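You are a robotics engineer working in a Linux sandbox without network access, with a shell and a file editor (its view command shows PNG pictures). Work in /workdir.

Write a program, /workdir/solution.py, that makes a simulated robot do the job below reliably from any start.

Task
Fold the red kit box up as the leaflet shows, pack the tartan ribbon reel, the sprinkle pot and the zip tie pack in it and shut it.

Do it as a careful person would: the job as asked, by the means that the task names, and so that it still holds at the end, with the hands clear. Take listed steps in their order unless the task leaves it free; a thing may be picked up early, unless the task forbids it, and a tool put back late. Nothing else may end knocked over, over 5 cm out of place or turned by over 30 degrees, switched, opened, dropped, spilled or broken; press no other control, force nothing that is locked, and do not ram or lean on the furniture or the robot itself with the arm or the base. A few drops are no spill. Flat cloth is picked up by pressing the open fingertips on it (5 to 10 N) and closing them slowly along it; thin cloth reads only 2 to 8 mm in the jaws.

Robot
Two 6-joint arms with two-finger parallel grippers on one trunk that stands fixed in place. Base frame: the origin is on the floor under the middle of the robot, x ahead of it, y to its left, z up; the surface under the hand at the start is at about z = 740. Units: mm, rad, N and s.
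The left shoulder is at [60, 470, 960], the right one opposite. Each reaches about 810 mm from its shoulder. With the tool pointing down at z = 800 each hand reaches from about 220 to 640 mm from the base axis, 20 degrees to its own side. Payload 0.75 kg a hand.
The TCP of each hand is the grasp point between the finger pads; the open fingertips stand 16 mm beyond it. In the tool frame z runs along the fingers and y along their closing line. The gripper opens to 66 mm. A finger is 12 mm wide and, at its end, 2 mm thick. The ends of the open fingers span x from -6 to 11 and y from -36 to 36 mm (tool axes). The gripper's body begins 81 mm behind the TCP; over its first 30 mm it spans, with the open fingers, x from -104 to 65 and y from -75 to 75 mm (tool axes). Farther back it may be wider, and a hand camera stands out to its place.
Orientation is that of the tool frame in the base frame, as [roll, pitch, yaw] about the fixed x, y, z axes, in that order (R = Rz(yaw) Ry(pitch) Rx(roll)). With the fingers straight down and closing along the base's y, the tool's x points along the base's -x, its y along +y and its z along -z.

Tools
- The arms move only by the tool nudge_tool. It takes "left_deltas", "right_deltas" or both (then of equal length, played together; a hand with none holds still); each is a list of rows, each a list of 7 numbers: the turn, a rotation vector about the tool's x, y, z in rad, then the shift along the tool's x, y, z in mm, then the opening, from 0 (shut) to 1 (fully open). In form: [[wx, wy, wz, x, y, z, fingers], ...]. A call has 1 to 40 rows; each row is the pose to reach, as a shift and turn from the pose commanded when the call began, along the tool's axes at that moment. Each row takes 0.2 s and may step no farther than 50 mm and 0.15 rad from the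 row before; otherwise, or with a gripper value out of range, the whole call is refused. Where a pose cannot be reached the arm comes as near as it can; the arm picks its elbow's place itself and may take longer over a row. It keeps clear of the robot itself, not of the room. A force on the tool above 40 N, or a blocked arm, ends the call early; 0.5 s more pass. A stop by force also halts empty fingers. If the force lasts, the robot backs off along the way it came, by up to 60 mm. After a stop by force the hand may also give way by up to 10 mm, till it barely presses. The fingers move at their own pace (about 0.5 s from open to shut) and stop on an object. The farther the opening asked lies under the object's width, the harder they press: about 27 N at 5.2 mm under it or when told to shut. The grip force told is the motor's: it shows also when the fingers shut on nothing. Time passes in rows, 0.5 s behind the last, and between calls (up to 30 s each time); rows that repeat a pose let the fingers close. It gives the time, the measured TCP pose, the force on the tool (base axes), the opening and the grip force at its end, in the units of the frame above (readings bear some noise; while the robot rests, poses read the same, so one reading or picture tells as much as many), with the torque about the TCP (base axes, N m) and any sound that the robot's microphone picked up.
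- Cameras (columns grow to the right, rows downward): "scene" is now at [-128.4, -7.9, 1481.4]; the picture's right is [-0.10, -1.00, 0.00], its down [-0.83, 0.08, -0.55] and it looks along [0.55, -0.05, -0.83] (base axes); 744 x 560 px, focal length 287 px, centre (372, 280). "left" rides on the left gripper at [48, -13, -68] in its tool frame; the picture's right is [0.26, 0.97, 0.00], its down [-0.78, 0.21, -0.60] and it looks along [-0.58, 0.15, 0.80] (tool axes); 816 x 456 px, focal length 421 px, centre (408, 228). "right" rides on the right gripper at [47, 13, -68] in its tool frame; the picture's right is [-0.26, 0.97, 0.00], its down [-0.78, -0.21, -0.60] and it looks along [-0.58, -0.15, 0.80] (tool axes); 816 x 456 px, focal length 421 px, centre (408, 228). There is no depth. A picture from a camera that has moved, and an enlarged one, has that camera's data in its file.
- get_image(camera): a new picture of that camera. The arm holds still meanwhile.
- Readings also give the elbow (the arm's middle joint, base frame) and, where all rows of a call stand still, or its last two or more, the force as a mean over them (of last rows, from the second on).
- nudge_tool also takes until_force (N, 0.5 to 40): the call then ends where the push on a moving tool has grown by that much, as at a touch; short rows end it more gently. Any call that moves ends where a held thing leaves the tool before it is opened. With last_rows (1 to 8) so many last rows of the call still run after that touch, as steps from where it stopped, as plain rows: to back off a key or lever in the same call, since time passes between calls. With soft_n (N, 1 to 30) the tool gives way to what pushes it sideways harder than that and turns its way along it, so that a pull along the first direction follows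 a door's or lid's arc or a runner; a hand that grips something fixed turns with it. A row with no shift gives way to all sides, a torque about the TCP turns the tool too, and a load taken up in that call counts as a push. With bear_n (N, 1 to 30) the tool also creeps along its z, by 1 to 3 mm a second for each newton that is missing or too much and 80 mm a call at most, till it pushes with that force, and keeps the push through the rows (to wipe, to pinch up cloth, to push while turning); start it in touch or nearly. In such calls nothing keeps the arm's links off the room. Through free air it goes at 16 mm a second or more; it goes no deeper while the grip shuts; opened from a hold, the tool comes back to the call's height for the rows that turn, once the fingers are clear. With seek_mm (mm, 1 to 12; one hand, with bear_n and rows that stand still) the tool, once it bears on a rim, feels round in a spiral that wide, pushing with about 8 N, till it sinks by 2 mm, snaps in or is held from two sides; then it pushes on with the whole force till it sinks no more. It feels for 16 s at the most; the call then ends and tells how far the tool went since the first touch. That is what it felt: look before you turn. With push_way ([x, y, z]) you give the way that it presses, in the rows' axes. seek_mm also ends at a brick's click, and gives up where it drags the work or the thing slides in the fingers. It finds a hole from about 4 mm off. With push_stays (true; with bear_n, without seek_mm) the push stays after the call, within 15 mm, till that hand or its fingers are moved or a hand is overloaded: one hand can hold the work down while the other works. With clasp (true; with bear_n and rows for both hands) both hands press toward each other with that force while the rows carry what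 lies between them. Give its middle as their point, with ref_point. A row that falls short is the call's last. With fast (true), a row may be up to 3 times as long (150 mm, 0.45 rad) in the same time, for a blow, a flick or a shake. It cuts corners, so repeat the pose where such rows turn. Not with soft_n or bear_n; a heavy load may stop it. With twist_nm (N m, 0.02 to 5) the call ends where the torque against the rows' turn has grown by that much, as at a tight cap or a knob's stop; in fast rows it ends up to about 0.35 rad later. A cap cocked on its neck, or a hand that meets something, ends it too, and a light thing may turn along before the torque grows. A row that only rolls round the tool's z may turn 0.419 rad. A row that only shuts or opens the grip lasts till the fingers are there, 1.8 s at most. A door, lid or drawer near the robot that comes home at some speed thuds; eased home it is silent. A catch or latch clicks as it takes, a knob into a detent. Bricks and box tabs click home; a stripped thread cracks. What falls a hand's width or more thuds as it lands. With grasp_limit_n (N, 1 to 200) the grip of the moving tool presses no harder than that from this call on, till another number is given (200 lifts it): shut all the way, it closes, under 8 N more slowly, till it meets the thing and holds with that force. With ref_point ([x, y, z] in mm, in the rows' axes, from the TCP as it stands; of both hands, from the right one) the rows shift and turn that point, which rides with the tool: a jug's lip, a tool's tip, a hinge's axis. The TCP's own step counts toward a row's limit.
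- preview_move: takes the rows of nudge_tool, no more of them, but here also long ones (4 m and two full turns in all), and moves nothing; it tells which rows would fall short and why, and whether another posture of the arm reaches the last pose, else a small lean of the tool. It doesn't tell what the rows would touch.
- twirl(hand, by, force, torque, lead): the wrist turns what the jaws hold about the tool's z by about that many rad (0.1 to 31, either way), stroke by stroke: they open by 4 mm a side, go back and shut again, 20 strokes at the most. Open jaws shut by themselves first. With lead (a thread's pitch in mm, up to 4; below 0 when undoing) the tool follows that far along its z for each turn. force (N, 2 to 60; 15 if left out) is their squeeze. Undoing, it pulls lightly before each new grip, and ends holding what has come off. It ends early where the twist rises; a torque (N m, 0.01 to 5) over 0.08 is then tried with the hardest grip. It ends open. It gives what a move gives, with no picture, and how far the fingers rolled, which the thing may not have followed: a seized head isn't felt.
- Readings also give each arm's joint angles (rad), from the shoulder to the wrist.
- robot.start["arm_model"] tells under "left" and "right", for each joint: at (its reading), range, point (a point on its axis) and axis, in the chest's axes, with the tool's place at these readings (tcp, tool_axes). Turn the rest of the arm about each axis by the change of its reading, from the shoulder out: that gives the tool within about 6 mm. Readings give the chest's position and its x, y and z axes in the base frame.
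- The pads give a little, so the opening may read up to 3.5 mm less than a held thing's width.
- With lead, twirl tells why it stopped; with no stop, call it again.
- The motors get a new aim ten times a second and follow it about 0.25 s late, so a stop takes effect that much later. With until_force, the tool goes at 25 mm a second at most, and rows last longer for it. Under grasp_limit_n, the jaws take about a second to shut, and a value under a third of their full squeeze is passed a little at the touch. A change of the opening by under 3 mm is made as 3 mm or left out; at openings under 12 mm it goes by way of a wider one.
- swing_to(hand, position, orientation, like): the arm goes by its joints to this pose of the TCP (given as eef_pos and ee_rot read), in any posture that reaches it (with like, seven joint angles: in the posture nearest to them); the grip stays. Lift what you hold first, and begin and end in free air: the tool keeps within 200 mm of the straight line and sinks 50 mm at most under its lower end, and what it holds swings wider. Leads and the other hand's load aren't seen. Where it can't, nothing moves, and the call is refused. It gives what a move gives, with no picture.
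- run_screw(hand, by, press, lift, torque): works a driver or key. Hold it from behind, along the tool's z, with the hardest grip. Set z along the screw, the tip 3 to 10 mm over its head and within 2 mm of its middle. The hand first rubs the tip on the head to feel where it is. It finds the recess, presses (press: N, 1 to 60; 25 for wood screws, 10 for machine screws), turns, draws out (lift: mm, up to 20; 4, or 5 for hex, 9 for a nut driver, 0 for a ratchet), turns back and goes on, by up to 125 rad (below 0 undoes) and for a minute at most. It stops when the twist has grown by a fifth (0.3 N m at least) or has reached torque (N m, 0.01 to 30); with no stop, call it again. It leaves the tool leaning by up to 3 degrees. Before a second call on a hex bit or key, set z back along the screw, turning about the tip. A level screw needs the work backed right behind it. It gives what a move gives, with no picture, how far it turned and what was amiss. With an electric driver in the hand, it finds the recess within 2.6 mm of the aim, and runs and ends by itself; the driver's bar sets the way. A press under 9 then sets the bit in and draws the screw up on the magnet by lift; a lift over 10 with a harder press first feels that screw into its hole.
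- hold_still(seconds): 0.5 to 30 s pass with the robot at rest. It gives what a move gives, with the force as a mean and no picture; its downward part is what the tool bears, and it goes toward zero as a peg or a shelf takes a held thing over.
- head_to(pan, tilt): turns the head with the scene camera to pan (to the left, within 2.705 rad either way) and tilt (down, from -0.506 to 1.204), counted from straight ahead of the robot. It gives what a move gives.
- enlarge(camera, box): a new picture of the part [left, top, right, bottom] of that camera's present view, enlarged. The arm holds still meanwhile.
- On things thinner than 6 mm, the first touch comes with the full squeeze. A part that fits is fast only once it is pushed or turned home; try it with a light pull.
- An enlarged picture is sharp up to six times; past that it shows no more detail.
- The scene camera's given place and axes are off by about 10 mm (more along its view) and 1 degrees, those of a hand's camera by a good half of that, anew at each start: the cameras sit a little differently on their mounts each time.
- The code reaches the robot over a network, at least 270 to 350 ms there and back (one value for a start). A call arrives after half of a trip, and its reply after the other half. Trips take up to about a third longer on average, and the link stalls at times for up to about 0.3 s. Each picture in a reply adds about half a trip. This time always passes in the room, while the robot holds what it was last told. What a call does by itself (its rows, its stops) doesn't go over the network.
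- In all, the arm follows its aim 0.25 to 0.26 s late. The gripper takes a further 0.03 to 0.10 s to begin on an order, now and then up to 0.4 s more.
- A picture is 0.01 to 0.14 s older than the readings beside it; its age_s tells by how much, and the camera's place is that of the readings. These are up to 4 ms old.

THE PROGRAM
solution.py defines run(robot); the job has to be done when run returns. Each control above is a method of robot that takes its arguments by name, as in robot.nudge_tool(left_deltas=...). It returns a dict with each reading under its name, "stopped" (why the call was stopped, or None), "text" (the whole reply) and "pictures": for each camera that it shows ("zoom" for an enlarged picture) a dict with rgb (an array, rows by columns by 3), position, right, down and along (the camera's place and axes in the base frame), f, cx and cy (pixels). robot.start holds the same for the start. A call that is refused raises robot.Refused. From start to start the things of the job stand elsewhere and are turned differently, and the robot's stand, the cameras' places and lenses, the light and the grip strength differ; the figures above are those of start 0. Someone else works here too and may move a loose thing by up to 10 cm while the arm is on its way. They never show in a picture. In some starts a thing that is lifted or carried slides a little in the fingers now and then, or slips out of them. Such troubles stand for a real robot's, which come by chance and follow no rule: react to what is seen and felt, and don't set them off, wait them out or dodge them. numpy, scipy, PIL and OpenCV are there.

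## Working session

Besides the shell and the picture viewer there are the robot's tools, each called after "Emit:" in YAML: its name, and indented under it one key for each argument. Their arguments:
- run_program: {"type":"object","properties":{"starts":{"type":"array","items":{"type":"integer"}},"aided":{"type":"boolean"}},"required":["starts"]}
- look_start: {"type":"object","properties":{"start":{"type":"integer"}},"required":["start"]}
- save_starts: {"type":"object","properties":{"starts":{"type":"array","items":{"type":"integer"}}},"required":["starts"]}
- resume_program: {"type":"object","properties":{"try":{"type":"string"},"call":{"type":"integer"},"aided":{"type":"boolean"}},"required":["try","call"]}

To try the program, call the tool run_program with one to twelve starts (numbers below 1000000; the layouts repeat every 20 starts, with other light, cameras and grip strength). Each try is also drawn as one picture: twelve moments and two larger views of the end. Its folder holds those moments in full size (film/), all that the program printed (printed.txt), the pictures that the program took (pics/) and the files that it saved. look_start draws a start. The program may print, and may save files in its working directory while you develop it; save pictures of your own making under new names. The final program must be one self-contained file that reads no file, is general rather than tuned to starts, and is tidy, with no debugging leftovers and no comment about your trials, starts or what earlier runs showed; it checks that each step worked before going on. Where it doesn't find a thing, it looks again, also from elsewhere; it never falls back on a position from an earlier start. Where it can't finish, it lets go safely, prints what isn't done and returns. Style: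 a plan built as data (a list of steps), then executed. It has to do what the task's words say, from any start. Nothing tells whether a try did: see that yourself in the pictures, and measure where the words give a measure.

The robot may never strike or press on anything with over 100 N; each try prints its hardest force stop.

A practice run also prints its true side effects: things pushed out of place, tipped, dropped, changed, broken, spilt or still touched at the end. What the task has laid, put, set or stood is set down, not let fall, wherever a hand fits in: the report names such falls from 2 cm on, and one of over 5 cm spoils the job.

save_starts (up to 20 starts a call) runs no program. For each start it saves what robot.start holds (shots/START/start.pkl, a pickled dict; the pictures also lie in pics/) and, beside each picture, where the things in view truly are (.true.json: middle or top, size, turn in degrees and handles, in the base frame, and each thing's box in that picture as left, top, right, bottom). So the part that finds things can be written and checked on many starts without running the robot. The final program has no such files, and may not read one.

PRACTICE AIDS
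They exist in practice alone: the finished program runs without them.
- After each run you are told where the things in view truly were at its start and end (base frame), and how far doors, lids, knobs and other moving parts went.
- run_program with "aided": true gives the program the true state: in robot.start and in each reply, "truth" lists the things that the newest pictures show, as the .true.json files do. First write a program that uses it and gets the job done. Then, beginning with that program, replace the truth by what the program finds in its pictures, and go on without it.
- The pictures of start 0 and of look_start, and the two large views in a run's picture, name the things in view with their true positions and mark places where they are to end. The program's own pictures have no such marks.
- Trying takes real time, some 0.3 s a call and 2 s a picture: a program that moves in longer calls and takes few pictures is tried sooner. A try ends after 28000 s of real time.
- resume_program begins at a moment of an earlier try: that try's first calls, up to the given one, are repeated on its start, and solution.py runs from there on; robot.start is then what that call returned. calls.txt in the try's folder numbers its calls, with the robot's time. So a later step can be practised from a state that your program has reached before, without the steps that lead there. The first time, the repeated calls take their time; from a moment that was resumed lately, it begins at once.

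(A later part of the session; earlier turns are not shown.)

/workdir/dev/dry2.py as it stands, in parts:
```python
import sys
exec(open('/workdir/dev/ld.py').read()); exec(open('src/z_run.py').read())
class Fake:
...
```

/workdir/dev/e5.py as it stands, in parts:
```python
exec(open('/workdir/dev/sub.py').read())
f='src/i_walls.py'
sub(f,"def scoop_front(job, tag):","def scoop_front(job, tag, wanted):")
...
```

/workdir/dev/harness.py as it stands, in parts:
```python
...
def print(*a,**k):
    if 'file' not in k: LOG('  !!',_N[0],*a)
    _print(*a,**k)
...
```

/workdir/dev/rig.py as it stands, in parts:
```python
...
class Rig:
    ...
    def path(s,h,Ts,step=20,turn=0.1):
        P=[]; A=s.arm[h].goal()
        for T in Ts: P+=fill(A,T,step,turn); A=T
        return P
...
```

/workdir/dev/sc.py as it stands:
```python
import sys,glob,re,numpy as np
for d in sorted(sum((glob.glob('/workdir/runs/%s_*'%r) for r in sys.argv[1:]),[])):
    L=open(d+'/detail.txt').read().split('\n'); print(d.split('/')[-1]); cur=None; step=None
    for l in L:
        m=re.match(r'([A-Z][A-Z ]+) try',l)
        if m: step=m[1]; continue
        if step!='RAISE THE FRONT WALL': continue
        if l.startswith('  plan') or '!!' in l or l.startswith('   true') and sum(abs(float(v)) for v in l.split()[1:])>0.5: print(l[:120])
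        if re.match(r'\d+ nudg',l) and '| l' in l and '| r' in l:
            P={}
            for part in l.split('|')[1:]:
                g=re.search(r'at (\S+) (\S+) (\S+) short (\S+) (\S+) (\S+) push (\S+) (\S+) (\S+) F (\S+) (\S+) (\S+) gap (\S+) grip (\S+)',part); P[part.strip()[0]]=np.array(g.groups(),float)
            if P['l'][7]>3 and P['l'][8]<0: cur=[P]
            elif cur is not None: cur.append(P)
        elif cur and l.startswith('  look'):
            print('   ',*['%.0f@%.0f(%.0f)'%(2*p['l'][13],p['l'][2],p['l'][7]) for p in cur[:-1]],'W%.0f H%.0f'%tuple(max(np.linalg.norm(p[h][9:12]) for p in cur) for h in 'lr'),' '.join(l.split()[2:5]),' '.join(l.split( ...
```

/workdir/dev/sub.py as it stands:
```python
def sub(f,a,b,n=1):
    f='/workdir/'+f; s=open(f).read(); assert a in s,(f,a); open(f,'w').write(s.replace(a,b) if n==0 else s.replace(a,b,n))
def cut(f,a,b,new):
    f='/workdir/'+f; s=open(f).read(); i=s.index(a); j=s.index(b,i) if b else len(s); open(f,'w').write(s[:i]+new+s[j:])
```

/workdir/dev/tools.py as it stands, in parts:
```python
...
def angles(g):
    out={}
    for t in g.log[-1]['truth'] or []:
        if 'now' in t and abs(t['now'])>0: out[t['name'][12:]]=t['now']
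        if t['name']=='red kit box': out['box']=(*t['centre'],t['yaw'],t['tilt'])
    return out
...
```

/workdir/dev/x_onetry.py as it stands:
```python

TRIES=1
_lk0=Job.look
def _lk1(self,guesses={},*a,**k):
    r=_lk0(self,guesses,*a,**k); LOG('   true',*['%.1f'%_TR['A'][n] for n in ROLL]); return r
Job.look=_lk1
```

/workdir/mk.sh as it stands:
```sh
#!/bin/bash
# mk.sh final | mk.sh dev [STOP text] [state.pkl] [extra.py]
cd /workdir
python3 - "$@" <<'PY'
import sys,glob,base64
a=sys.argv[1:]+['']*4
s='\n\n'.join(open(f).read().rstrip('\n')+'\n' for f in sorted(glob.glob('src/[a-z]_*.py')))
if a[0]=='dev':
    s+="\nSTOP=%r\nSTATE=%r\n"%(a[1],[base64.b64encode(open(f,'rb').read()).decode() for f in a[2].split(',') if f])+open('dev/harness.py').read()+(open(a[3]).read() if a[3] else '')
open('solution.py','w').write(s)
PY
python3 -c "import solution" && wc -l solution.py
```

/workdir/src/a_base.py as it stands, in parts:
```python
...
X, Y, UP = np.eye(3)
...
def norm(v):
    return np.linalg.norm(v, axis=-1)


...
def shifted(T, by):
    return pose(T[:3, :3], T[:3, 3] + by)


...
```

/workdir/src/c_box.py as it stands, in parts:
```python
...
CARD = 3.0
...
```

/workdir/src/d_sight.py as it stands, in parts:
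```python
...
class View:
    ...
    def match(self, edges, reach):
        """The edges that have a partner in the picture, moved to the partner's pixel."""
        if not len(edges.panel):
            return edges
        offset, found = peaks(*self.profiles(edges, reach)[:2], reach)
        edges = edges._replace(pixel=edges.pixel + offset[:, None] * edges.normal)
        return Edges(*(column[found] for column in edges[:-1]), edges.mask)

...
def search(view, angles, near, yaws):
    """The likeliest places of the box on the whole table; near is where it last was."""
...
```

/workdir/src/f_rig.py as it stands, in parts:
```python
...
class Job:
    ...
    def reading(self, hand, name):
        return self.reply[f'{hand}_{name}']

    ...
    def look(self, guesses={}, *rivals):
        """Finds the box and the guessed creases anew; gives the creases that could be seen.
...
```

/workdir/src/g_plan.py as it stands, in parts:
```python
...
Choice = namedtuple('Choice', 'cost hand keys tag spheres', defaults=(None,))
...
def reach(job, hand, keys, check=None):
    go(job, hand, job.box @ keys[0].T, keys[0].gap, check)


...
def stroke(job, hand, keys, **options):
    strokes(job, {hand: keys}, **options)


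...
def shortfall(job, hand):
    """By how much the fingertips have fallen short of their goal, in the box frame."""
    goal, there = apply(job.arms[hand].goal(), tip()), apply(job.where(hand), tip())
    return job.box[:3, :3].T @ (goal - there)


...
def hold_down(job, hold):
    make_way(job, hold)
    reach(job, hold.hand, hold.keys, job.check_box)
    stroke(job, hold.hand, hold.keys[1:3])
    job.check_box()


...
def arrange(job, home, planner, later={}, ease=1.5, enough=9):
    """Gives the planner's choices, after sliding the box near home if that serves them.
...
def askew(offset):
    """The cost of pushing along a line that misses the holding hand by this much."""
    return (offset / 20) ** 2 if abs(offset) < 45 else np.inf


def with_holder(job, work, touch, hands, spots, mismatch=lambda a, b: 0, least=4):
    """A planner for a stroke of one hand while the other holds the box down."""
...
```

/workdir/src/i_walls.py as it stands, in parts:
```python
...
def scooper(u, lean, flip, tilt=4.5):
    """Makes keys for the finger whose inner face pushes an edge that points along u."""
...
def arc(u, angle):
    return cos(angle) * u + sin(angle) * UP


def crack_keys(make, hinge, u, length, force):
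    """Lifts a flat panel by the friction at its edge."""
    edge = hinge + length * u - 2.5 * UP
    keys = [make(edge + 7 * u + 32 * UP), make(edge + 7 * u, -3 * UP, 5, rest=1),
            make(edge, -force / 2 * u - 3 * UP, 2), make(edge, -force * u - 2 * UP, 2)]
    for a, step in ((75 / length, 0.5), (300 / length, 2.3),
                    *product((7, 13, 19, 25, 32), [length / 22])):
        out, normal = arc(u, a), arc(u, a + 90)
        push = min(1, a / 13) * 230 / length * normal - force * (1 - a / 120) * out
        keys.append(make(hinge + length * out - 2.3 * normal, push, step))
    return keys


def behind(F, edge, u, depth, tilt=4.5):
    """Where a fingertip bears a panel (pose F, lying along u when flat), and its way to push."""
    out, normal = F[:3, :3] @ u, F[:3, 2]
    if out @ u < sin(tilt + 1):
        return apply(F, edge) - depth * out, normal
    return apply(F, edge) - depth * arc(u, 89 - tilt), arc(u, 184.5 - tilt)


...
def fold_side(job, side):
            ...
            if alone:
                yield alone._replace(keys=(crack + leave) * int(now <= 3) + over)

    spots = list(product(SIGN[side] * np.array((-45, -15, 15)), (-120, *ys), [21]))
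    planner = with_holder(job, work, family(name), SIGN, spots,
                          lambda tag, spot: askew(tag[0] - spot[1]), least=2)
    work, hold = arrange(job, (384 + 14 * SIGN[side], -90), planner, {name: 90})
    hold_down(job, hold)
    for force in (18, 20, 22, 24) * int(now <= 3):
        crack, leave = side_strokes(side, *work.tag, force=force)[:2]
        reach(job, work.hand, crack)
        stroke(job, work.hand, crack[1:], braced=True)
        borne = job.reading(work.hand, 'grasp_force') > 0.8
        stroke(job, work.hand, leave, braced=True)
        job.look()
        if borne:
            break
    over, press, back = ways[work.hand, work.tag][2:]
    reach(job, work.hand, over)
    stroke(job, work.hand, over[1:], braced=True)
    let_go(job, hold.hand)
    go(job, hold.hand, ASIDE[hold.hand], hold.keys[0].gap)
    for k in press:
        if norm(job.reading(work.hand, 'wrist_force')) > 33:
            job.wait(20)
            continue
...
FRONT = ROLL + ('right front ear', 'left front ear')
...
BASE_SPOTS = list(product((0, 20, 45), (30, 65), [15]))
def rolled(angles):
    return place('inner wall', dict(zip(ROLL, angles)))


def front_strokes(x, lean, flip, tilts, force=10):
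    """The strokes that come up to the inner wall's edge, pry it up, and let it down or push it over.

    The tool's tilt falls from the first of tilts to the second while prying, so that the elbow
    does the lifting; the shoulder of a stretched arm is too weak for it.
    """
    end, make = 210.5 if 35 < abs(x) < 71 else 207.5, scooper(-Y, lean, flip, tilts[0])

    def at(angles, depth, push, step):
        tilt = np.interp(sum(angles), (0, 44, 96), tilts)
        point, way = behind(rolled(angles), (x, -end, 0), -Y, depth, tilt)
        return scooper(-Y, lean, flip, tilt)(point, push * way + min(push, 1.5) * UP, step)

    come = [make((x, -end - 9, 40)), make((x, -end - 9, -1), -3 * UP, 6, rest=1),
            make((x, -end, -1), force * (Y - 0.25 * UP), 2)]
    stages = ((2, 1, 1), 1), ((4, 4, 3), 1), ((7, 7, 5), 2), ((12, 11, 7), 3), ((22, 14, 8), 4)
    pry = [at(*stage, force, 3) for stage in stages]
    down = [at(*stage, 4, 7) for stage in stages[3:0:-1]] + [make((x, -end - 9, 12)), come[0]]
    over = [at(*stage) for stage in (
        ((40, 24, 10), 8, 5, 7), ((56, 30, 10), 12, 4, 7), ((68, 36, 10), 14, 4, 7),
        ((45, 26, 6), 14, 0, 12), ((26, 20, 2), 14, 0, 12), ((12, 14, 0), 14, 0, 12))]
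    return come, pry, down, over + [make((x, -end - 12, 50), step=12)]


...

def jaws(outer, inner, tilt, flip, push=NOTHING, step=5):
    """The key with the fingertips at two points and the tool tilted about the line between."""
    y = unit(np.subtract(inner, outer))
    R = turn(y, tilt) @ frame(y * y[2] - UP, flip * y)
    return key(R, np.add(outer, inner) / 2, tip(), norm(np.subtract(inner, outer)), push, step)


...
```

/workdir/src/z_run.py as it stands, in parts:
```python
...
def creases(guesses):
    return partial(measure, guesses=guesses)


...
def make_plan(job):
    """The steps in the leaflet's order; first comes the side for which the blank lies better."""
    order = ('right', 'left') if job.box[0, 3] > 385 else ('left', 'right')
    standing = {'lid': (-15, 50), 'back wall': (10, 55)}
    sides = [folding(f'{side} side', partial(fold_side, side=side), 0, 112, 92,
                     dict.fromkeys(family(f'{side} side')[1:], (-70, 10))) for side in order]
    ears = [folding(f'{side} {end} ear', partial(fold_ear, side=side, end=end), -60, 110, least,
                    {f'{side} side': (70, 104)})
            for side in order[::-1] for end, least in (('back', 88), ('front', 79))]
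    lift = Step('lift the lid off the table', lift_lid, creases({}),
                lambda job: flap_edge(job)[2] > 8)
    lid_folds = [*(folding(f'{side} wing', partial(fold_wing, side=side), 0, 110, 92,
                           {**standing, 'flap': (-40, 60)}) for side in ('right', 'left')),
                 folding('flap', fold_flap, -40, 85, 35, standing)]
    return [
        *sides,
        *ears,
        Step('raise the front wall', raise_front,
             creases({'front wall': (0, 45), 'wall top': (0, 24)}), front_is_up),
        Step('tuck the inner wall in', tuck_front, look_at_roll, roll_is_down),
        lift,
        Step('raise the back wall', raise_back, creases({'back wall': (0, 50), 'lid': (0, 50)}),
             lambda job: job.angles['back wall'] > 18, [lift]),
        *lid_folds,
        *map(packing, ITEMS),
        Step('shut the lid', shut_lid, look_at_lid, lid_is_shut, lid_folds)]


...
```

Emit:
resume_program:
  try: "107_start139"
  call: 196
  aided: true

```text
start 139: the program ran to its end; ended at 605 s after 54 calls; force stops 0; side effects: kit box is still touched; picture: runs/137_start139/film.png
truly, at the start (base frame, mm): red kit box middle [439.0, -287.0, 741.0], turned 179.0 degrees; tartan ribbon reel middle [375.0, 73.0, 756.0], turned -87.0 degrees; red kit box inside top [439.0, -289.0, 743.0], turned 179.0 degrees; sprinkle pot middle [460.0, 77.0, 757.0], turned -87.0 degrees; zip tie pack middle [544.0, 81.0, 754.0], turned -87.0 degrees; trims tray middle [465.0, 77.0, 746.0], turned -87.0 degrees; red kit box inner wall middle [444.0, -103.0, 741.0], turned to 0.0 degrees (shut 90.0, open 0.0); red kit box right side middle [317.0, -284.0, 741.0], turned to 0.0 degrees (shut 90.0, open 0.0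); red kit box right front ear middle [320.0, -156.0, 741.0], turned to -0.0 degrees (shut 90.0, open 0.0); red kit box front wall middle [442.0, -160.0, 741.0], turned to -0.0 degrees (shut 90.0, open 0.0); red kit box wall top middle [443.0, -131.0, 741.0], turned to -0.0 degrees (shut 90.0, open 0.0); towel middle [530.0, 283.0, 761.0], its own corners [[664.0, 297.0, 742.0], [591.0, 345.0, 741.0], [395.0, 219.0, 763.0], [521.0, 298.0, 783.0]], 21% lying open; red kit box right back ear middle [314.0, -411.0, 741.0], turned to 0.0 degrees (shut 90.0, open 0.0); red kit box back wall middle [436.0, -414.0, 741.0], turned to -0.0 degrees (shut 90.0, open 0.0); red kit box left side middle [561.0, -290.0, 741.0], turned to 0.0 degrees (shut 90.0, open 0.0); red kit box left front ear middle [564.0, -163.0, 741.0], turned to -0.0 degrees (shut 90.0, open 0.0)
truly, at the end (base frame, mm): red kit box middle [353.0, -234.0, 741.0], turned -179.0 degrees; tartan ribbon reel middle [375.0, 73.0, 756.0], turned -87.0 degrees; red kit box inside top [353.0, -236.0, 743.0], turned -179.0 degrees; zip tie pack middle [544.0, 81.0, 754.0], turned -87.0 degrees; red kit box right side middle [256.0, -235.0, 767.0], turned to 88.3 degrees (shut 90.0, open 0.0); red kit box inner wall middle [351.0, -68.0, 793.0], turned to 1.4 degrees (shut 90.0, open 0.0); red kit box right back ear middle [286.0, -335.0, 768.0], turned to 85.5 degrees (shut 90.0, open 0.0); red kit box wall top middle [351.0, -88.0, 774.0], turned to 6.3 degrees (shut 90.0, open 0.0); red kit box back wall middle [355.0, -361.0, 741.0], turned to 0.0 degrees (shut 90.0, open 0.0); red kit box front wall middle [352.0, -112.0, 756.0], turned to 35.7 degrees (shut 90.0, open 0.0); red kit box right front ear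 middle [284.0, -135.0, 768.0], turned to 85.8 degrees (shut 90.0, open 0.0); red kit box left back ear middle [423.0, -332.0, 767.0], turned to 88.7 degrees (shut 90.0, open 0.0); red kit box left side middle [450.0, -233.0, 767.0], turned to 90.4 degrees (shut 90.0, open 0.0); red kit box left front ear middle [419.0, -133.0, 767.0], turned to 86.4 degrees (shut 90.0, open 0.0); trims tray middle [465.0, 77.0, 746.0], turned -87.0 degrees; red kit box lid middle [357.0, -483.0, 741.0], turned to -0.0 degrees (shut 90.0, open 0.0)
truly, parts that move: red kit box inner wall turns from 90 (shut) to 0 (open) degrees: 0 at the start, -1.5 to 14 on the way, 1.4 at the end; red kit box right side turns from 90 (shut) to 0 (open) degrees: 0 at the start, 0 to 88.7 on the way, 88.3 at the end; red kit box right front ear turns from 90 (shut) to 0 (open) degrees: -0 at the start, -0 to 85.8 on the way, 85.8 at the end; red kit box front wall turns from 90 (shut) to 0 (open) degrees: -0 at the start, -0 to 35.7 on the way, 35.7 at the end; red kit box wall top turns from 90 (shut) to 0 (open) degrees: -0 at the start, -0.3 to 18 on the way, 6.3 at the end; red kit box right back ear turns from 90 (shut) to 0 (open) degrees: 0 at the start, 0 to 85.5 on the way, 85.5 at the end; red kit box back wall turns from 90 (shut) to 0 (open) degrees: -0 at the start, -0 to -0 on the way, 0 at the end; red kit box left side turns from 90 (shut) to 0 (open) degrees: 0 at the start, 0 to 91.9 on the way, 90.4 at the end
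```

```bash
cd /workdir; python3 dev/sc.py 137
```

```text
137_start139
  plan 208 l 5.6 (53,(53,12,1,(5,-2,0)),(53,12,1,(22,14,22))) r 0.8 (45,30) cpu 2.6
    11@3(10) 14@9(10) 9@15(7) 11@30(8) 9@43(7) 0@62(8) W29 H28 352 -234 181.1 
   true 1.0 -0.3 -0.2
    8@12(9) 12@17(9) 10@25(7) 8@34(6) 7@54(7) 0@76(9) W23 H27 352 -234 181.1 fw=-1/0 wt?0/1
   true 0.3 0.9 -1.5
    14@4(12) 14@8(12) 12@17(11) 0@34(11) 0@44(5) 0@60(5) W32 H29 353 -234 181.1 
   true -0.0 1.9 -0.5
    8@12(9) 11@18(9) 9@26(7) 9@36(7) 7@54(7) 2@74(9) W24 H30 353 -235 181.0 fw=35/36 wt=9/6
   true 35.7 6.3 1.4
   true 35.7 6.3 1.4
```

```bash
cd /workdir && python3 - <<'E'
import sys; sys.path.insert(0,'dev')
from sub import *
f='src/i_walls.py'
cut(f,"def crack_keys(","def behind(",'''def crack_keys(make, hinge, u, length, force, angles=(7, 13, 19, 25, 32)):
    """Lifts a flat panel by the friction at its edge."""
    edge = hinge + length * u - 2.5 * UP
    keys = [make(edge + 7 * u + 32 * UP), make(edge + 7 * u, -3 * UP, 5, rest=1),
            make(edge, -force / 2 * u - 3 * UP, 2), make(edge, -force * u - 2 * UP, 2)]
    for a, step in ((75 / length, 0.5), (300 / length, 2.3), *product(angles, [length / 22])):
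        out, normal = arc(u, a), arc(u, a + 90)
        push = min(1, a / angles[1]) * 230 / length * normal - force * (1 - a / 120) * out
        keys.append(make(hinge + length * out - 2.3 * normal, push, step))
    return keys


''')
cut(f,"def front_strokes(","def jaws(",'''def front_edge(x):
    """How far the inner wall's edge lies from the middle of the base; the tabs stand out."""
    return 210.5 if 35 < abs(x) < 71 else 207.5


def front_crack(x, lean, flip, tilt, force=15):
    """The strokes that crack the creases of the wall top and let the inner wall down again."""
    crack_at = partial(crack_keys, scooper(-Y, lean, flip, tilt), np.array([x, -156, CARD / 2]), -Y,
                       front_edge(x) - 156, angles=(12, 22, 30, 38, 46))
    eased = crack_at(4)
    return crack_at(force), [k._replace(step=5) for k in eased[:-4:-1]] + eased[:1]


def front_strokes(x, lean, flip, tilts, force=10):
    """The strokes that come up to the inner wall's edge, pry it up and push the front panels over.

    The tool's tilt falls from the first of tilts to the second while prying, so that the elbow
    does the lifting; the shoulder of a stretched arm is too weak for it.
    """
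    end, make = front_edge(x), scooper(-Y, lean, flip, tilts[0])

    def at(angles, depth, push, step):
        tilt = np.interp(sum(angles), (0, 44, 96), tilts)
        point, way = behind(rolled(angles), (x, -end, 0), -Y, depth, tilt)
        return scooper(-Y, lean, flip, tilt)(point, push * way + min(push, 1.5) * UP, step)

    come = [make((x, -end - 9, 40)), make((x, -end - 9, -1), -3 * UP, 6, rest=1),
            make((x, -end, -1), force * (Y - 0.25 * UP), 2)]
    pry = [at(angles, depth, force, 3) for angles, depth in (
        ((2, 1, 1), 1), ((4, 4, 3), 1), ((7, 7, 5), 2), ((12, 11, 7), 3), ((22, 14, 8), 4))]
    over = [at(*stage) for stage in (
        ((40, 24, 10), 8, 5, 7), ((56, 30, 10), 12, 4, 7), ((68, 36, 10), 14, 4, 7),
        ((45, 26, 6), 14, 0, 12), ((26, 20, 2), 14, 0, 12), ((12, 14, 0), 14, 0, 12))]
    return come, pry, over + [make((x, -end - 12, 50), step=12)]


def scoop_front(job, tag, wanted=9):
    """Between the keys of the prying, the force on the jaws tells how hard the finger bears."""
    (come, pry, over), force = front_strokes(*tag, wanted), wanted
    reach(job, 'left', come)
    stroke(job, 'left', come[1:], braced=True)
    for n in range(len(pry)):
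        k, lag = front_strokes(*tag, force)[1][n], max(0, shortfall(job, 'left')[2])
        stroke(job, 'left', [k._replace(T=shifted(k.T, lag * UP))], braced=True)
        borne = 2 * job.reading('left', 'grasp_force')
        force = force + np.clip(0.7 * (wanted - borne), -3, 2) if borne > 2.5 else 5
    stroke(job, 'left', over, braced=True)


def front_is_up(job):
    return job.angles['front wall'] + job.angles['wall top'] > 20


def raise_front(job):
    """An upright finger holds the edge best and cracks the creases; a tilted one gets under it."""
    work = []
    for x, lean, flip, tilt, tilts in product((-20, 0, 20, 53), (0, 12, 24), (1, -1), (4.5, 14),
                                              ((22, 14, 22), (30, 20, 36))):
        crack, scoop = (x, lean, flip, tilt), (x, lean, flip, tilts)
        cost = (tilt - 4.5) / 3 + (tilts[0] - 22) / 16 + (lean / 20) ** 2 + (x / 60) ** 2
        keys = front_crack(*crack)[0] + sum(front_strokes(*scoop), [])
        work.append(Choice(cost, 'left', keys, (crack, scoop)))
    planner = with_holder(job, work, FRONT, ['right'], BASE_SPOTS,
                          lambda tags, spot: askew(tags[0][0] - spot[0]))
    work, hold = arrange(job, (350, -90), planner)
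    hold_down(job, hold)
    for force in (15, 12, 17):
        crack, leave = front_crack(*work.tag[0], force)
        reach(job, 'left', crack)
        stroke(job, 'left', crack[1:], braced=True)
        stroke(job, 'left', leave, braced=True)
        job.look()
        scoop_front(job, work.tag[1])
        job.look({'front wall': (0, 45), 'wall top': (0, 24)})
        if front_is_up(job):
            break


''')
E
cat > dev/sc.py <<'E'
import sys,glob,re,numpy as np
for d in sorted(sum((glob.glob('/workdir/runs/%s_*'%r) for r in sys.argv[1:]),[])):
    L=open(d+'/detail.txt').read().split('\n'); print(d.split('/')[-1]); cur=[]; step=None
    for l in L:
        m=re.match(r'([A-Z][A-Z ]+) try',l)
        if m: step=m[1]; continue
        if step!='RAISE THE FRONT WALL': continue
        if l.startswith('  plan') or '!!' in l or l.startswith('   true') and sum(abs(float(v)) for v in l.split()[1:])>0.5: print(l[:120])
        if l.startswith('  plan'): cur=[]
        if re.match(r'\d+ nudg',l) and '| l' in l and '| r' in l:
            P={}
            for part in l.split('|')[1:]:
                g=re.search(r'at (\S+) (\S+) (\S+) short (\S+) (\S+) (\S+) push (\S+) (\S+) (\S+) F (\S+) (\S+) (\S+) gap (\S+) grip (\S+)',part); P[part.strip()[0]]=np.array(g.groups(),float)
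            if P['l'][7]>1 and P['r'][8]<-12: cur.append(P)
        elif cur and l.startswith('  look'):
            print('   ',*['%.0f@%.0f,%.0f(%.0f)'%(2*p['l'][13],p['l'][2],p['l'][5],p['l'][7]) for p in cur],'W%.0f H%.0f'%tuple(max(np.linalg.norm(p[h][9:12]) for p in cur) for h in 'lr'),' '.join(l.split()[2:5]),' '.join(l.split()[9:])); cur=[]
E
./mk.sh dev "tuck" $(cat dev/front_states) dev/x_onetry.py
```

```text
2552 solution.py
```

Emit:
resume_program:
  try: "107_start139"
  call: 196
  aided: true

```text
start 139: the program ran to its end; ended at 560 s after 31 calls; force stops 0; side effects: kit box is still touched; picture: runs/138_start139/film.png
truly, at the start (base frame, mm): red kit box middle [439.0, -287.0, 741.0], turned 179.0 degrees; tartan ribbon reel middle [375.0, 73.0, 756.0], turned -87.0 degrees; red kit box inside top [439.0, -289.0, 743.0], turned 179.0 degrees; sprinkle pot middle [460.0, 77.0, 757.0], turned -87.0 degrees; zip tie pack middle [544.0, 81.0, 754.0], turned -87.0 degrees; trims tray middle [465.0, 77.0, 746.0], turned -87.0 degrees; red kit box inner wall middle [444.0, -103.0, 741.0], turned to 0.0 degrees (shut 90.0, open 0.0); red kit box right side middle [317.0, -284.0, 741.0], turned to 0.0 degrees (shut 90.0, open 0.0); red kit box right front ear middle [320.0, -156.0, 741.0], turned to -0.0 degrees (shut 90.0, open 0.0); red kit box front wall middle [442.0, -160.0, 741.0], turned to -0.0 degrees (shut 90.0, open 0.0); red kit box wall top middle [443.0, -131.0, 741.0], turned to -0.0 degrees (shut 90.0, open 0.0); towel middle [530.0, 283.0, 761.0], its own corners [[664.0, 297.0, 742.0], [591.0, 345.0, 741.0], [395.0, 219.0, 763.0], [521.0, 298.0, 783.0]], 21% lying open; red kit box right back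 ear middle [314.0, -411.0, 741.0], turned to 0.0 degrees (shut 90.0, open 0.0); red kit box back wall middle [436.0, -414.0, 741.0], turned to -0.0 degrees (shut 90.0, open 0.0); red kit box left side middle [561.0, -290.0, 741.0], turned to 0.0 degrees (shut 90.0, open 0.0); red kit box left front ear middle [564.0, -163.0, 741.0], turned to -0.0 degrees (shut 90.0, open 0.0)
truly, at the end (base frame, mm): red kit box middle [353.0, -234.0, 741.0], turned -179.0 degrees; tartan ribbon reel middle [375.0, 73.0, 756.0], turned -87.0 degrees; red kit box inside top [353.0, -235.0, 743.0], turned -179.0 degrees; sprinkle pot middle [460.0, 77.0, 757.0], turned -87.0 degrees; zip tie pack middle [544.0, 81.0, 754.0], turned -87.0 degrees; red kit box right side middle [255.0, -235.0, 767.0], turned to 88.3 degrees (shut 90.0, open 0.0); red kit box inner wall middle [350.0, -68.0, 793.0], turned to 3.1 degrees (shut 90.0, open 0.0); red kit box right back ear middle [285.0, -335.0, 768.0], turned to 85.5 degrees (shut 90.0, open 0.0); red kit box wall top middle [351.0, -87.0, 771.0], turned to 13.4 degrees (shut 90.0, open 0.0); red kit box back wall middle [355.0, -361.0, 741.0], turned to 0.0 degrees (shut 90.0, open 0.0); red kit box front wall middle [351.0, -111.0, 755.0], turned to 32.4 degrees (shut 90.0, open 0.0); red kit box right front ear middle [283.0, -134.0, 768.0], turned to 85.8 degrees (shut 90.0, open 0.0); red kit box left back ear middle [422.0, -332.0, 767.0], turned to 88.7 degrees (shut 90.0, open 0.0); red kit box left side middle [449.0, -232.0, 767.0], turned to 90.4 degrees (shut 90.0, open 0.0); red kit box left front ear middle [418.0, -133.0, 767.0], turned to 86.2 degrees (shut 90.0, open 0.0); trims tray middle [465.0, 77.0, 746.0], turned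 -87.0 degrees
truly, parts that move: red kit box inner wall turns from 90 (shut) to 0 (open) degrees: 0 at the start, 0 to 15.4 on the way, 3.1 at the end; red kit box right side turns from 90 (shut) to 0 (open) degrees: 0 at the start, 0 to 88.7 on the way, 88.3 at the end; red kit box right front ear turns from 90 (shut) to 0 (open) degrees: -0 at the start, -0 to 85.8 on the way, 85.8 at the end; red kit box front wall turns from 90 (shut) to 0 (open) degrees: -0 at the start, -0 to 32.4 on the way, 32.4 at the end; red kit box wall top turns from 90 (shut) to 0 (open) degrees: -0 at the start, -0 to 31.4 on the way, 13.4 at the end; red kit box right back ear turns from 90 (shut) to 0 (open) degrees: 0 at the start, 0 to 85.5 on the way, 85.5 at the end; red kit box back wall turns from 90 (shut) to 0 (open) degrees: -0 at the start, -0 to -0 on the way, 0 at the end; red kit box left side turns from 90 (shut) to 0 (open) degrees: 0 at the start, 0 to 91.9 on the way, 90.4 at the end
```

Emit:
resume_program:
  try: "129_start151"
  call: 192
  aided: true

```text
start 151: the program ran to its end; ended at 589 s after 21 calls; force stops 0; side effects: kit box is still touched; picture: runs/139_start151/film.png
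truly, at the start (base frame, mm): red kit box middle [304.0, -124.0, 741.0], turned 161.0 degrees; tartan ribbon reel middle [292.0, 197.0, 756.0], turned -96.0 degrees; red kit box inside top [304.0, -126.0, 743.0], turned 161.0 degrees; sprinkle pot middle [376.0, 188.0, 757.0], turned -96.0 degrees; zip tie pack middle [461.0, 179.0, 754.0], turned -96.0 degrees; trims tray middle [381.0, 188.0, 746.0], turned -96.0 degrees; red kit box inner wall middle [366.0, 50.0, 741.0], turned to 0.0 degrees (shut 90.0, open 0.0); red kit box wall top middle [356.0, 23.0, 741.0], turned to -0.0 degrees (shut 90.0, open 0.0); towel middle [430.0, 383.0, 761.0], its own corners [[564.0, 397.0, 742.0], [491.0, 445.0, 741.0], [295.0, 319.0, 763.0], [421.0, 398.0, 783.0]], 21% lying open; red kit box front wall middle [347.0, -4.0, 741.0], turned to -0.0 degrees (shut 90.0, open 0.0); red kit box left side middle [420.0, -165.0, 741.0], turned to 0.0 degrees (shut 90.0, open 0.0); red kit box back wall middle [262.0, -244.0, 741.0], turned to -0.0 degrees (shut 90.0, open 0.0); red kit box right front ear middle [232.0, 37.0, 741.0], turned to -0.0 degrees (shut 90.0, open 0.0); red kit box right side middle [189.0, -83.0, 741.0], turned to 0.0 degrees (shut 90.0, open 0.0); red kit box left back ear middle [377.0, -284.0, 741.0], turned to 0.0 degrees (shut 90.0, open 0.0); red kit box left front ear middle [462.0, -44.0, 741.0], turned to -0.0 degrees (shut 90.0, open 0.0)
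truly, at the end (base frame, mm): red kit box middle [357.0, -142.0, 741.0], turned 179.0 degrees; tartan ribbon reel middle [292.0, 197.0, 756.0], turned -96.0 degrees; red kit box inside top [357.0, -144.0, 743.0], turned 179.0 degrees; sprinkle pot middle [376.0, 188.0, 757.0], turned -96.0 degrees; zip tie pack middle [461.0, 179.0, 754.0], turned -96.0 degrees; red kit box inner wall middle [360.0, 25.0, 793.0], turned to 1.4 degrees (shut 90.0, open 0.0); red kit box back wall middle [354.0, -269.0, 741.0], turned to 0.0 degrees (shut 90.0, open 0.0); red kit box wall top middle [359.0, 4.0, 773.0], turned to 6.8 degrees (shut 90.0, open 0.0); red kit box left back ear middle [422.0, -240.0, 766.0], turned to 91.9 degrees (shut 90.0, open 0.0); red kit box right back ear middle [286.0, -239.0, 768.0], turned to 89.9 degrees (shut 90.0, open 0.0); red kit box front wall middle [359.0, -19.0, 756.0], turned to 35.2 degrees (shut 90.0, open 0.0); red kit box left side middle [452.0, -144.0, 767.0], turned to 91.5 degrees (shut 90.0, open 0.0); red kit box right side middle [259.0, -140.0, 767.0], turned to 87.6 degrees (shut 90.0, open 0.0); red kit box right front ear middle [290.0, -40.0, 768.0], turned to 85.5 degrees (shut 90.0, open 0.0); red kit box left front ear middle [425.0, -44.0, 766.0], turned to 87.9 degrees (shut 90.0, open 0.0); trims tray middle [381.0, 188.0, 746.0], turned -96.0 degrees
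truly, parts that move: red kit box inner wall turns from 90 (shut) to 0 (open) degrees: 0 at the start, 0 to 14.7 on the way, 1.4 at the end; red kit box wall top turns from 90 (shut) to 0 (open) degrees: -0 at the start, -0.1 to 19.6 on the way, 6.8 at the end; red kit box front wall turns from 90 (shut) to 0 (open) degrees: -0 at the start, -0 to 35.2 on the way, 35.2 at the end; red kit box left side turns from 90 (shut) to 0 (open) degrees: 0 at the start, 0 to 91.9 on the way, 91.5 at the end; red kit box back wall turns from 90 (shut) to 0 (open) degrees: -0 at the start, -0 to -0 on the way, 0 at the end; red kit box right front ear turns from 90 (shut) to 0 (open) degrees: -0 at the start, -0 to 85.5 on the way, 85.5 at the end; red kit box right side turns from 90 (shut) to 0 (open) degrees: 0 at the start, 0 to 88.1 on the way, 87.6 at the end; red kit box left back ear turns from 90 (shut) to 0 (open) degrees: 0 at the start, 0 to 91.9 on the way, 91.9 at the end
```

```bash
cd /workdir; python3 dev/sc.py 138 139
```

```text
138_start139
  plan 208 l 2.9 ((53,0,1,4.5),(53,0,1,(30,20,36))) r 0.8 (45,30) cpu 2.6
    7@43,-1(9) W28 H29 352 -235 181.0 wt?0/12
   true 0.5 12.1 2.4
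    0@18,-4(9) 1@33,-13(8) 0@36,-9(5) 0@45,-8(5) 1@56,-7(5) 1@73,-7(5) W15 H27 352 -235 181.0 fw=31/32 wt?0/13
   true 32.4 13.4 3.1
   true 32.4 13.4 3.1
139_start151
  plan 193 l 0.1 ((0,0,-1,4.5),(0,0,-1,(22,14,22))) r 0.1 (0,65) cpu 0.3
    11@41,-1(10) W25 H21 357 -140 179.6 wt=0/6
   true -0.0 5.7 0.5
    5@12,-2(9) 6@22,-7(9) 3@36,-13(11) 2@46,-14(13) 2@52,-9(5) 3@64,-3(5) W20 H25 357 -140 179.7 fw=35/35 wt?0/7
   true 35.2 6.8 1.4
   true 35.2 6.8 1.4
```

```bash
cd /workdir && python3 - <<'E'
import sys; sys.path.insert(0,'dev')
from sub import *
f='src/i_walls.py'
sub(f,"def behind(F,",'''def crack_crease(job, hand, make_strokes, forces):
    """Lifts an edge and leaves it, with one force after another until the finger keeps hold."""
    for force in forces:
        crack, leave = make_strokes(force=force)[:2]
        reach(job, hand, crack)
        stroke(job, hand, crack[1:], braced=True)
        borne = job.reading(hand, 'grasp_force') > 0.8
        stroke(job, hand, leave, braced=True)
        job.look()
        if borne:
            break


def behind(F,''')
cut(f,"    for force in (18, 20, 22, 24) * int(now <= 3):","    over, press, back = ways","""    if now <= 3:
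        crack_crease(job, work.hand, partial(side_strokes, side, *work.tag), (18, 20, 22, 24))
""")
cut(f,"def front_crack(","def jaws(",'''def front_crack(x, lean, flip, tilt, force=15):
    """The strokes that bend the wall top's two creases and let the inner wall down again.

    The push along the inner wall keeps the front wall flat meanwhile.
    """
    lifting = partial(crack_keys, scooper(-Y, lean, flip, tilt), np.array([x, -156, CARD / 2]), -Y,
                      front_edge(x) - 156, angles=(12, 22, 30, 38, 46))
    eased = lifting(4)
    return lifting(force), [k._replace(step=5) for k in eased[:-4:-1]] + eased[:1]


def front_scoop(x, lean, flip, tilt):
    """The stroke that gets under the inner wall's raised edge and pushes the front panels over."""
    end, make = front_edge(x), scooper(-Y, lean, flip, tilt)
    keys = [make((x, -end - 9, 40)), make((x, -end - 9, -1), -3 * UP, 6, rest=1),
            make((x, -end, -1), 8 * Y - 2 * UP, 2)]
    for angles, depth, force, step in (
            ((4, 4, 3), 1, 8, 3), ((12, 11, 7), 3, 7, 3), ((22, 14, 8), 4, 6, 4),
            ((40, 24, 10), 8, 5, 7), ((56, 30, 10), 12, 4, 7), ((68, 36, 10), 14, 4, 7),
            ((45, 26, 6), 14, 0, 12), ((26, 20, 2), 14, 0, 12), ((12, 14, 0), 14, 0, 12)):
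        point, way = behind(rolled(angles), (x, -end, 0), -Y, depth, tilt)
        keys.append(make(point, force * way + min(force, 1.5) * UP, step))
    return keys + [make((x, -end - 12, 50), step=12)]


def raise_front(job):
    """An upright finger holds the edge best for cracking; a tilted one gets under it."""
    work = [Choice((upright - 4.5) / 3 + (tilted - 22) / 24 + (lean / 20) ** 2 + (x / 60) ** 2,
                   'left', front_crack(x, lean, flip, upright)[0] + front_scoop(x, lean, flip, tilted),
                   (x, lean, flip, upright, tilted))
            for x, lean, flip, upright, tilted in product((-20, 0, 20, 53), (0, 12, 24), (1, -1),
                                                          (4.5, 14), (22, 34))]
    planner = with_holder(job, work, FRONT, ['right'], BASE_SPOTS,
                          lambda tag, spot: askew(tag[0] - spot[0]))
    work, hold = arrange(job, (350, -90), planner)
    hold_down(job, hold)
    *stance, upright, tilted = work.tag
    crack_crease(job, 'left', partial(front_crack, *stance, upright), (15, 12, 17, 14))
    scoop = front_scoop(*stance, tilted)
    reach(job, 'left', scoop)
    stroke(job, 'left', scoop[1:], braced=True)


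''')
sub('src/z_run.py',"""             creases({'front wall': (0, 45), 'wall top': (0, 24)}), front_is_up),""",
"""             creases({'front wall': (0, 45), 'wall top': (0, 24)}),
             lambda job: job.angles['front wall'] > 18),""")
E
grep -n "front_is_up\|scoop_front\|front_strokes" src/*.py; awk 'length>100{print FILENAME": "FNR}' src/*.py; ./mk.sh dev "lift the lid" $(cat dev/front_states) dev/x_onetry.py; sed -i 's/^TRIES=1$/TRIES=2/' dev/x_onetry.py;  ./mk.sh dev "lift the lid" $(cat dev/front_states) dev/x_onetry.py
```

```text
src/i_walls.py: 224
2529 solution.py
2529 solution.py
```

Emit:
resume_program:
  try: "107_start139"
  call: 196
  aided: true

```text
start 139: the program ran to its end; ended at 638 s after 58 calls; force stops 0; side effects: kit box is still touched; picture: runs/140_start139/film.png
truly, at the start (base frame, mm): red kit box middle [439.0, -287.0, 741.0], turned 179.0 degrees; tartan ribbon reel middle [375.0, 73.0, 756.0], turned -87.0 degrees; red kit box inside top [439.0, -289.0, 743.0], turned 179.0 degrees; sprinkle pot middle [460.0, 77.0, 757.0], turned -87.0 degrees; zip tie pack middle [544.0, 81.0, 754.0], turned -87.0 degrees; trims tray middle [465.0, 77.0, 746.0], turned -87.0 degrees; red kit box inner wall middle [444.0, -103.0, 741.0], turned to 0.0 degrees (shut 90.0, open 0.0); red kit box right side middle [317.0, -284.0, 741.0], turned to 0.0 degrees (shut 90.0, open 0.0); red kit box right front ear middle [320.0, -156.0, 741.0], turned to -0.0 degrees (shut 90.0, open 0.0); red kit box front wall middle [442.0, -160.0, 741.0], turned to -0.0 degrees (shut 90.0, open 0.0); red kit box wall top middle [443.0, -131.0, 741.0], turned to -0.0 degrees (shut 90.0, open 0.0); towel middle [530.0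, 283.0, 761.0], its own corners [[664.0, 297.0, 742.0], [591.0, 345.0, 741.0], [395.0, 219.0, 763.0], [521.0, 298.0, 783.0]], 21% lying open; red kit box right back ear middle [314.0, -411.0, 741.0], turned to 0.0 degrees (shut 90.0, open 0.0); red kit box back wall middle [436.0, -414.0, 741.0], turned to -0.0 degrees (shut 90.0, open 0.0); red kit box left side middle [561.0, -290.0, 741.0], turned to 0.0 degrees (shut 90.0, open 0.0); red kit box left front ear middle [564.0, -163.0, 741.0], turned to -0.0 degrees (shut 90.0, open 0.0)
truly, at the end (base frame, mm): red kit box middle [317.0, -137.0, 741.0], turned -176.0 degrees; tartan ribbon reel middle [375.0, 73.0, 756.0], turned -87.0 degrees; red kit box inside top [317.0, -139.0, 743.0], turned -176.0 degrees; sprinkle pot middle [460.0, 77.0, 757.0], turned -87.0 degrees; zip tie pack middle [544.0, 81.0, 754.0], turned -87.0 degrees; red kit box right back ear middle [257.0, -242.0, 767.0], turned to 85.3 degrees (shut 90.0, open 0.0); red kit box back wall middle [326.0, -264.0, 741.0], turned to 0.0 degrees (shut 90.0, open 0.0); red kit box left back ear middle [392.0, -231.0, 767.0], turned to 88.5 degrees (shut 90.0, open 0.0); red kit box right side middle [221.0, -144.0, 767.0], turned to 90.0 degrees (shut 90.0, open 0.0); red kit box left side middle [413.0, -130.0, 767.0], turned to 90.1 degrees (shut 90.0, open 0.0); red kit box inner wall middle [310.0, -42.0, 767.0], turned to 89.2 degrees (shut 90.0, open 0.0); red kit box wall top middle [310.0, -39.0, 793.0], turned to 90.0 degrees (shut 90.0, open 0.0); red kit box front wall middle [309.0, -35.0, 767.0], turned to 89.4 degrees (shut 90.0, open 0.0); red kit box right front ear middle [243.0, -44.0, 767.0], turned to 89.6 degrees (shut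 90.0, open 0.0); red kit box lid middle [335.0, -386.0, 742.0], turned to -0.0 degrees (shut 90.0, open 0.0); red kit box left front ear middle [377.0, -34.0, 767.0], turned to 89.6 degrees (shut 90.0, open 0.0)
truly, parts that move: red kit box inner wall turns from 90 (shut) to 0 (open) degrees: 0 at the start, 0 to 101.6 on the way, 89.2 at the end; red kit box right side turns from 90 (shut) to 0 (open) degrees: 0 at the start, 0 to 90 on the way, 90 at the end; red kit box right front ear turns from 90 (shut) to 0 (open) degrees: -0 at the start, -0 to 90 on the way, 89.6 at the end; red kit box front wall turns from 90 (shut) to 0 (open) degrees: -0 at the start, -0 to 90.5 on the way, 89.4 at the end; red kit box wall top turns from 90 (shut) to 0 (open) degrees: -0 at the start, -0 to 97.5 on the way, 90 at the end; red kit box right back ear turns from 90 (shut) to 0 (open) degrees: 0 at the start, 0 to 85.5 on the way, 85.3 at the end; red kit box back wall turns from 90 (shut) to 0 (open) degrees: -0 at the start, -0 to -0 on the way, 0 at the end; red kit box left side turns from 90 (shut) to 0 (open) degrees: 0 at the start, 0 to 91.9 on the way, 90.1 at the end
```

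Emit:
resume_program:
  try: "129_start151"
  call: 192
  aided: true

```text
start 151: the program ran to its end; ended at 666 s after 48 calls; force stops 0; side effects: kit box is still touched; picture: runs/141_start151/film.png
truly, at the start (base frame, mm): red kit box middle [304.0, -124.0, 741.0], turned 161.0 degrees; tartan ribbon reel middle [292.0, 197.0, 756.0], turned -96.0 degrees; red kit box inside top [304.0, -126.0, 743.0], turned 161.0 degrees; sprinkle pot middle [376.0, 188.0, 757.0], turned -96.0 degrees; zip tie pack middle [461.0, 179.0, 754.0], turned -96.0 degrees; trims tray middle [381.0, 188.0, 746.0], turned -96.0 degrees; red kit box inner wall middle [366.0, 50.0, 741.0], turned to 0.0 degrees (shut 90.0, open 0.0); red kit box wall top middle [356.0, 23.0, 741.0], turned to -0.0 degrees (shut 90.0, open 0.0); towel middle [430.0, 383.0, 761.0], its own corners [[564.0, 397.0, 742.0], [491.0, 445.0, 741.0], [295.0, 319.0, 763.0], [421.0, 398.0, 783.0]], 21% lying open; red kit box front wall middle [347.0, -4.0, 741.0], turned to -0.0 degrees (shut 90.0, open 0.0); red kit box left side middle [420.0, -165.0, 741.0], turned to 0.0 degrees (shut 90.0, open 0.0); red kit box back wall middle [262.0, -244.0, 741.0], turned to -0.0 degrees (shut 90.0, open 0.0); red kit box right front ear middle [232.0, 37.0, 741.0], turned to -0.0 degrees (shut 90.0, open 0.0); red kit box right side middle [189.0, -83.0, 741.0], turned to 0.0 degrees (shut 90.0, open 0.0); red kit box left back ear middle [377.0, -284.0, 741.0], turned to 0.0 degrees (shut 90.0, open 0.0); red kit box left front ear middle [462.0, -44.0, 741.0], turned to -0.0 degrees (shut 90.0, open 0.0)
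truly, at the end (base frame, mm): red kit box middle [362.0, -94.0, 741.0], turned 179.0 degrees; tartan ribbon reel middle [292.0, 197.0, 756.0], turned -96.0 degrees; red kit box inside top [362.0, -96.0, 743.0], turned 179.0 degrees; sprinkle pot middle [376.0, 188.0, 757.0], turned -96.0 degrees; zip tie pack middle [461.0, 179.0, 754.0], turned -96.0 degrees; red kit box wall top middle [364.0, 4.0, 793.0], turned to 85.7 degrees (shut 90.0, open 0.0); red kit box right back ear middle [293.0, -191.0, 767.0], turned to 89.6 degrees (shut 90.0, open 0.0); red kit box back wall middle [360.0, -222.0, 741.0], turned to 0.0 degrees (shut 90.0, open 0.0); red kit box inner wall middle [364.0, 0.0, 768.0], turned to 93.5 degrees (shut 90.0, open 0.0); red kit box front wall middle [364.0, 7.0, 767.0], turned to 89.5 degrees (shut 90.0, open 0.0); red kit box right side middle [266.0, -93.0, 767.0], turned to 90.1 degrees (shut 90.0, open 0.0); red kit box left side middle [458.0, -96.0, 767.0], turned to 91.5 degrees (shut 90.0, open 0.0); red kit box lid middle [358.0, -344.0, 741.0], turned to -0.0 degrees (shut 90.0, open 0.0); trims tray middle [381.0, 188.0, 746.0], turned -96.0 degrees; red kit box right lid wing middle [245.0, -345.0, 742.0], turned to 0.0 degrees (shut 90.0, open 0.0); red kit box left lid wing middle [470.0, -349.0, 742.0], turned to 0.0 degrees (shut 90.0, open 0.0)
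truly, parts that move: red kit box inner wall turns from 90 (shut) to 0 (open) degrees: 0 at the start, 0 to 102.1 on the way, 93.5 at the end; red kit box wall top turns from 90 (shut) to 0 (open) degrees: -0 at the start, -0.1 to 97.7 on the way, 85.7 at the end; red kit box front wall turns from 90 (shut) to 0 (open) degrees: -0 at the start, -0 to 90 on the way, 89.5 at the end; red kit box left side turns from 90 (shut) to 0 (open) degrees: 0 at the start, 0 to 91.9 on the way, 91.5 at the end; red kit box back wall turns from 90 (shut) to 0 (open) degrees: -0 at the start, -0.1 to -0 on the way, 0 at the end; red kit box right front ear turns from 90 (shut) to 0 (open) degrees: -0 at the start, -0 to 89.6 on the way, 89.6 at the end; red kit box right side turns from 90 (shut) to 0 (open) degrees: 0 at the start, 0 to 90.1 on the way, 90.1 at the end; red kit box left back ear turns from 90 (shut) to 0 (open) degrees: 0 at the start, 0 to 91.9 on the way, 91.5 at the end
```

Emit:
resume_program:
  try: "129_start152"
  call: 209
  aided: true

```text
start 152: the program ran to its end; ended at 682 s after 42 calls; force stops 0; side effects: none; picture: runs/142_start152/film.png
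truly, at the start (base frame, mm): red kit box middle [331.0, -275.0, 741.0], turned 170.0 degrees; tartan ribbon reel middle [374.0, 95.0, 756.0], turned -92.0 degrees; red kit box inside top [330.0, -276.0, 743.0], turned 170.0 degrees; sprinkle pot middle [458.0, 92.0, 757.0], turned -92.0 degrees; zip tie pack middle [543.0, 89.0, 754.0], turned -92.0 degrees; red kit box front wall middle [352.0, -149.0, 741.0], turned to -0.0 degrees (shut 90.0, open 0.0); red kit box wall top middle [357.0, -121.0, 741.0], turned to -0.0 degrees (shut 90.0, open 0.0); red kit box right front ear middle [232.0, -129.0, 741.0], turned to -0.0 degrees (shut 90.0, open 0.0); red kit box inner wall middle [362.0, -93.0, 741.0], turned to 0.0 degrees (shut 90.0, open 0.0); red kit box right side middle [210.0, -254.0, 741.0], turned to -0.0 degrees (shut 90.0, open 0.0); red kit box left front ear middle [472.0, -169.0, 741.0], turned to -0.0 degrees (shut 90.0, open 0.0); red kit box left side middle [451.0, -295.0, 741.0], turned to 0.0 degrees (shut 90.0, open 0.0); trims tray middle [463.0, 92.0, 746.0], turned -92.0 degrees; red kit box back wall middle [310.0, -400.0, 741.0], turned to -0.0 degrees (shut 90.0, open 0.0); red kit box left back ear middle [430.0, -420.0, 741.0], turned to 0.0 degrees (shut 90.0, open 0.0); towel middle [480.0, 283.0, 761.0], its own corners [[614.0, 297.0, 742.0], [541.0, 345.0, 741.0], [345.0, 219.0, 763.0], [471.0, 298.0, 783.0]], 21% lying open
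truly, at the end (base frame, mm): red kit box middle [354.0, -224.0, 742.0], turned 175.0 degrees; tartan ribbon reel middle [375.0, 93.0, 756.0], turned -92.0 degrees; red kit box inside top [354.0, -226.0, 743.0], turned 175.0 degrees; sprinkle pot middle [460.0, 91.0, 757.0], turned -92.0 degrees; zip tie pack middle [545.0, 88.0, 754.0], turned -92.0 degrees; red kit box lid flap middle [321.0, -590.0, 742.0], turned to 0.0 degrees (shut 90.0, open 0.0); red kit box lid middle [332.0, -473.0, 741.0], turned to 0.0 degrees (shut 90.0, open 0.0); red kit box left lid wing middle [443.0, -486.0, 742.0], turned to 0.1 degrees (shut 90.0, open 0.0); red kit box right lid wing middle [220.0, -466.0, 742.0], turned to 0.1 degrees (shut 90.0, open 0.0); red kit box back wall middle [343.0, -351.0, 741.0], turned to -0.0 degrees (shut 90.0, open 0.0); red kit box left back ear middle [412.0, -327.0, 766.0], turned to 92.0 degrees (shut 90.0, open 0.0); red kit box right back ear middle [277.0, -316.0, 768.0], turned to 89.7 degrees (shut 90.0, open 0.0); towel middle [480.0, 283.0, 761.0], its own corners [[614.0, 297.0, 742.0], [541.0, 345.0, 741.0], [345.0, 219.0, 763.0], [471.0, 298.0, 783.0]], 21% lying open; red kit box left side middle [449.0, -233.0, 767.0], turned to 91.2 degrees (shut 90.0, open 0.0); red t-shirt middle [524.0, -853.0, 772.0], its own corners (two of the hem, then the upper outer ends) [[520.0, -774.0, 741.0], [528.0, -846.0, 741.0], [426.0, -902.0, 741.0], [601.0, -798.0, 741.0]], the middle of its top edge [501.0, -937.0, 745.0], 21% lying open; red kit box right side middle [257.0, -216.0, 767.0], turned to 88.6 degrees (shut 90.0, open 0.0)
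truly, parts that move: red kit box front wall turns from 90 (shut) to 0 (open) degrees: -0 at the start, -0 to 9.5 on the way, 0 at the end; red kit box wall top turns from 90 (shut) to 0 (open) degrees: -0 at the start, -0.4 to 14.4 on the way, 0.1 at the end; red kit box right front ear turns from 90 (shut) to 0 (open) degrees: -0 at the start, -0 to 86 on the way, 85.9 at the end; red kit box inner wall turns from 90 (shut) to 0 (open) degrees: 0 at the start, -0.6 to 13.9 on the way, -0 at the end; red kit box right side turns from 90 (shut) to 0 (open) degrees: -0 at the start, -0 to 88.6 on the way, 88.6 at the end; red kit box left front ear turns from 90 (shut) to 0 (open) degrees: -0 at the start, -0 to 84.3 on the way, 84.2 at the end; red kit box left side turns from 90 (shut) to 0 (open) degrees: 0 at the start, 0 to 91.8 on the way, 91.2 at the end; red kit box back wall turns from 90 (shut) to 0 (open) degrees: -0 at the start, -0 to -0 on the way, -0 at the end
NOT DONE raise the front wall
```

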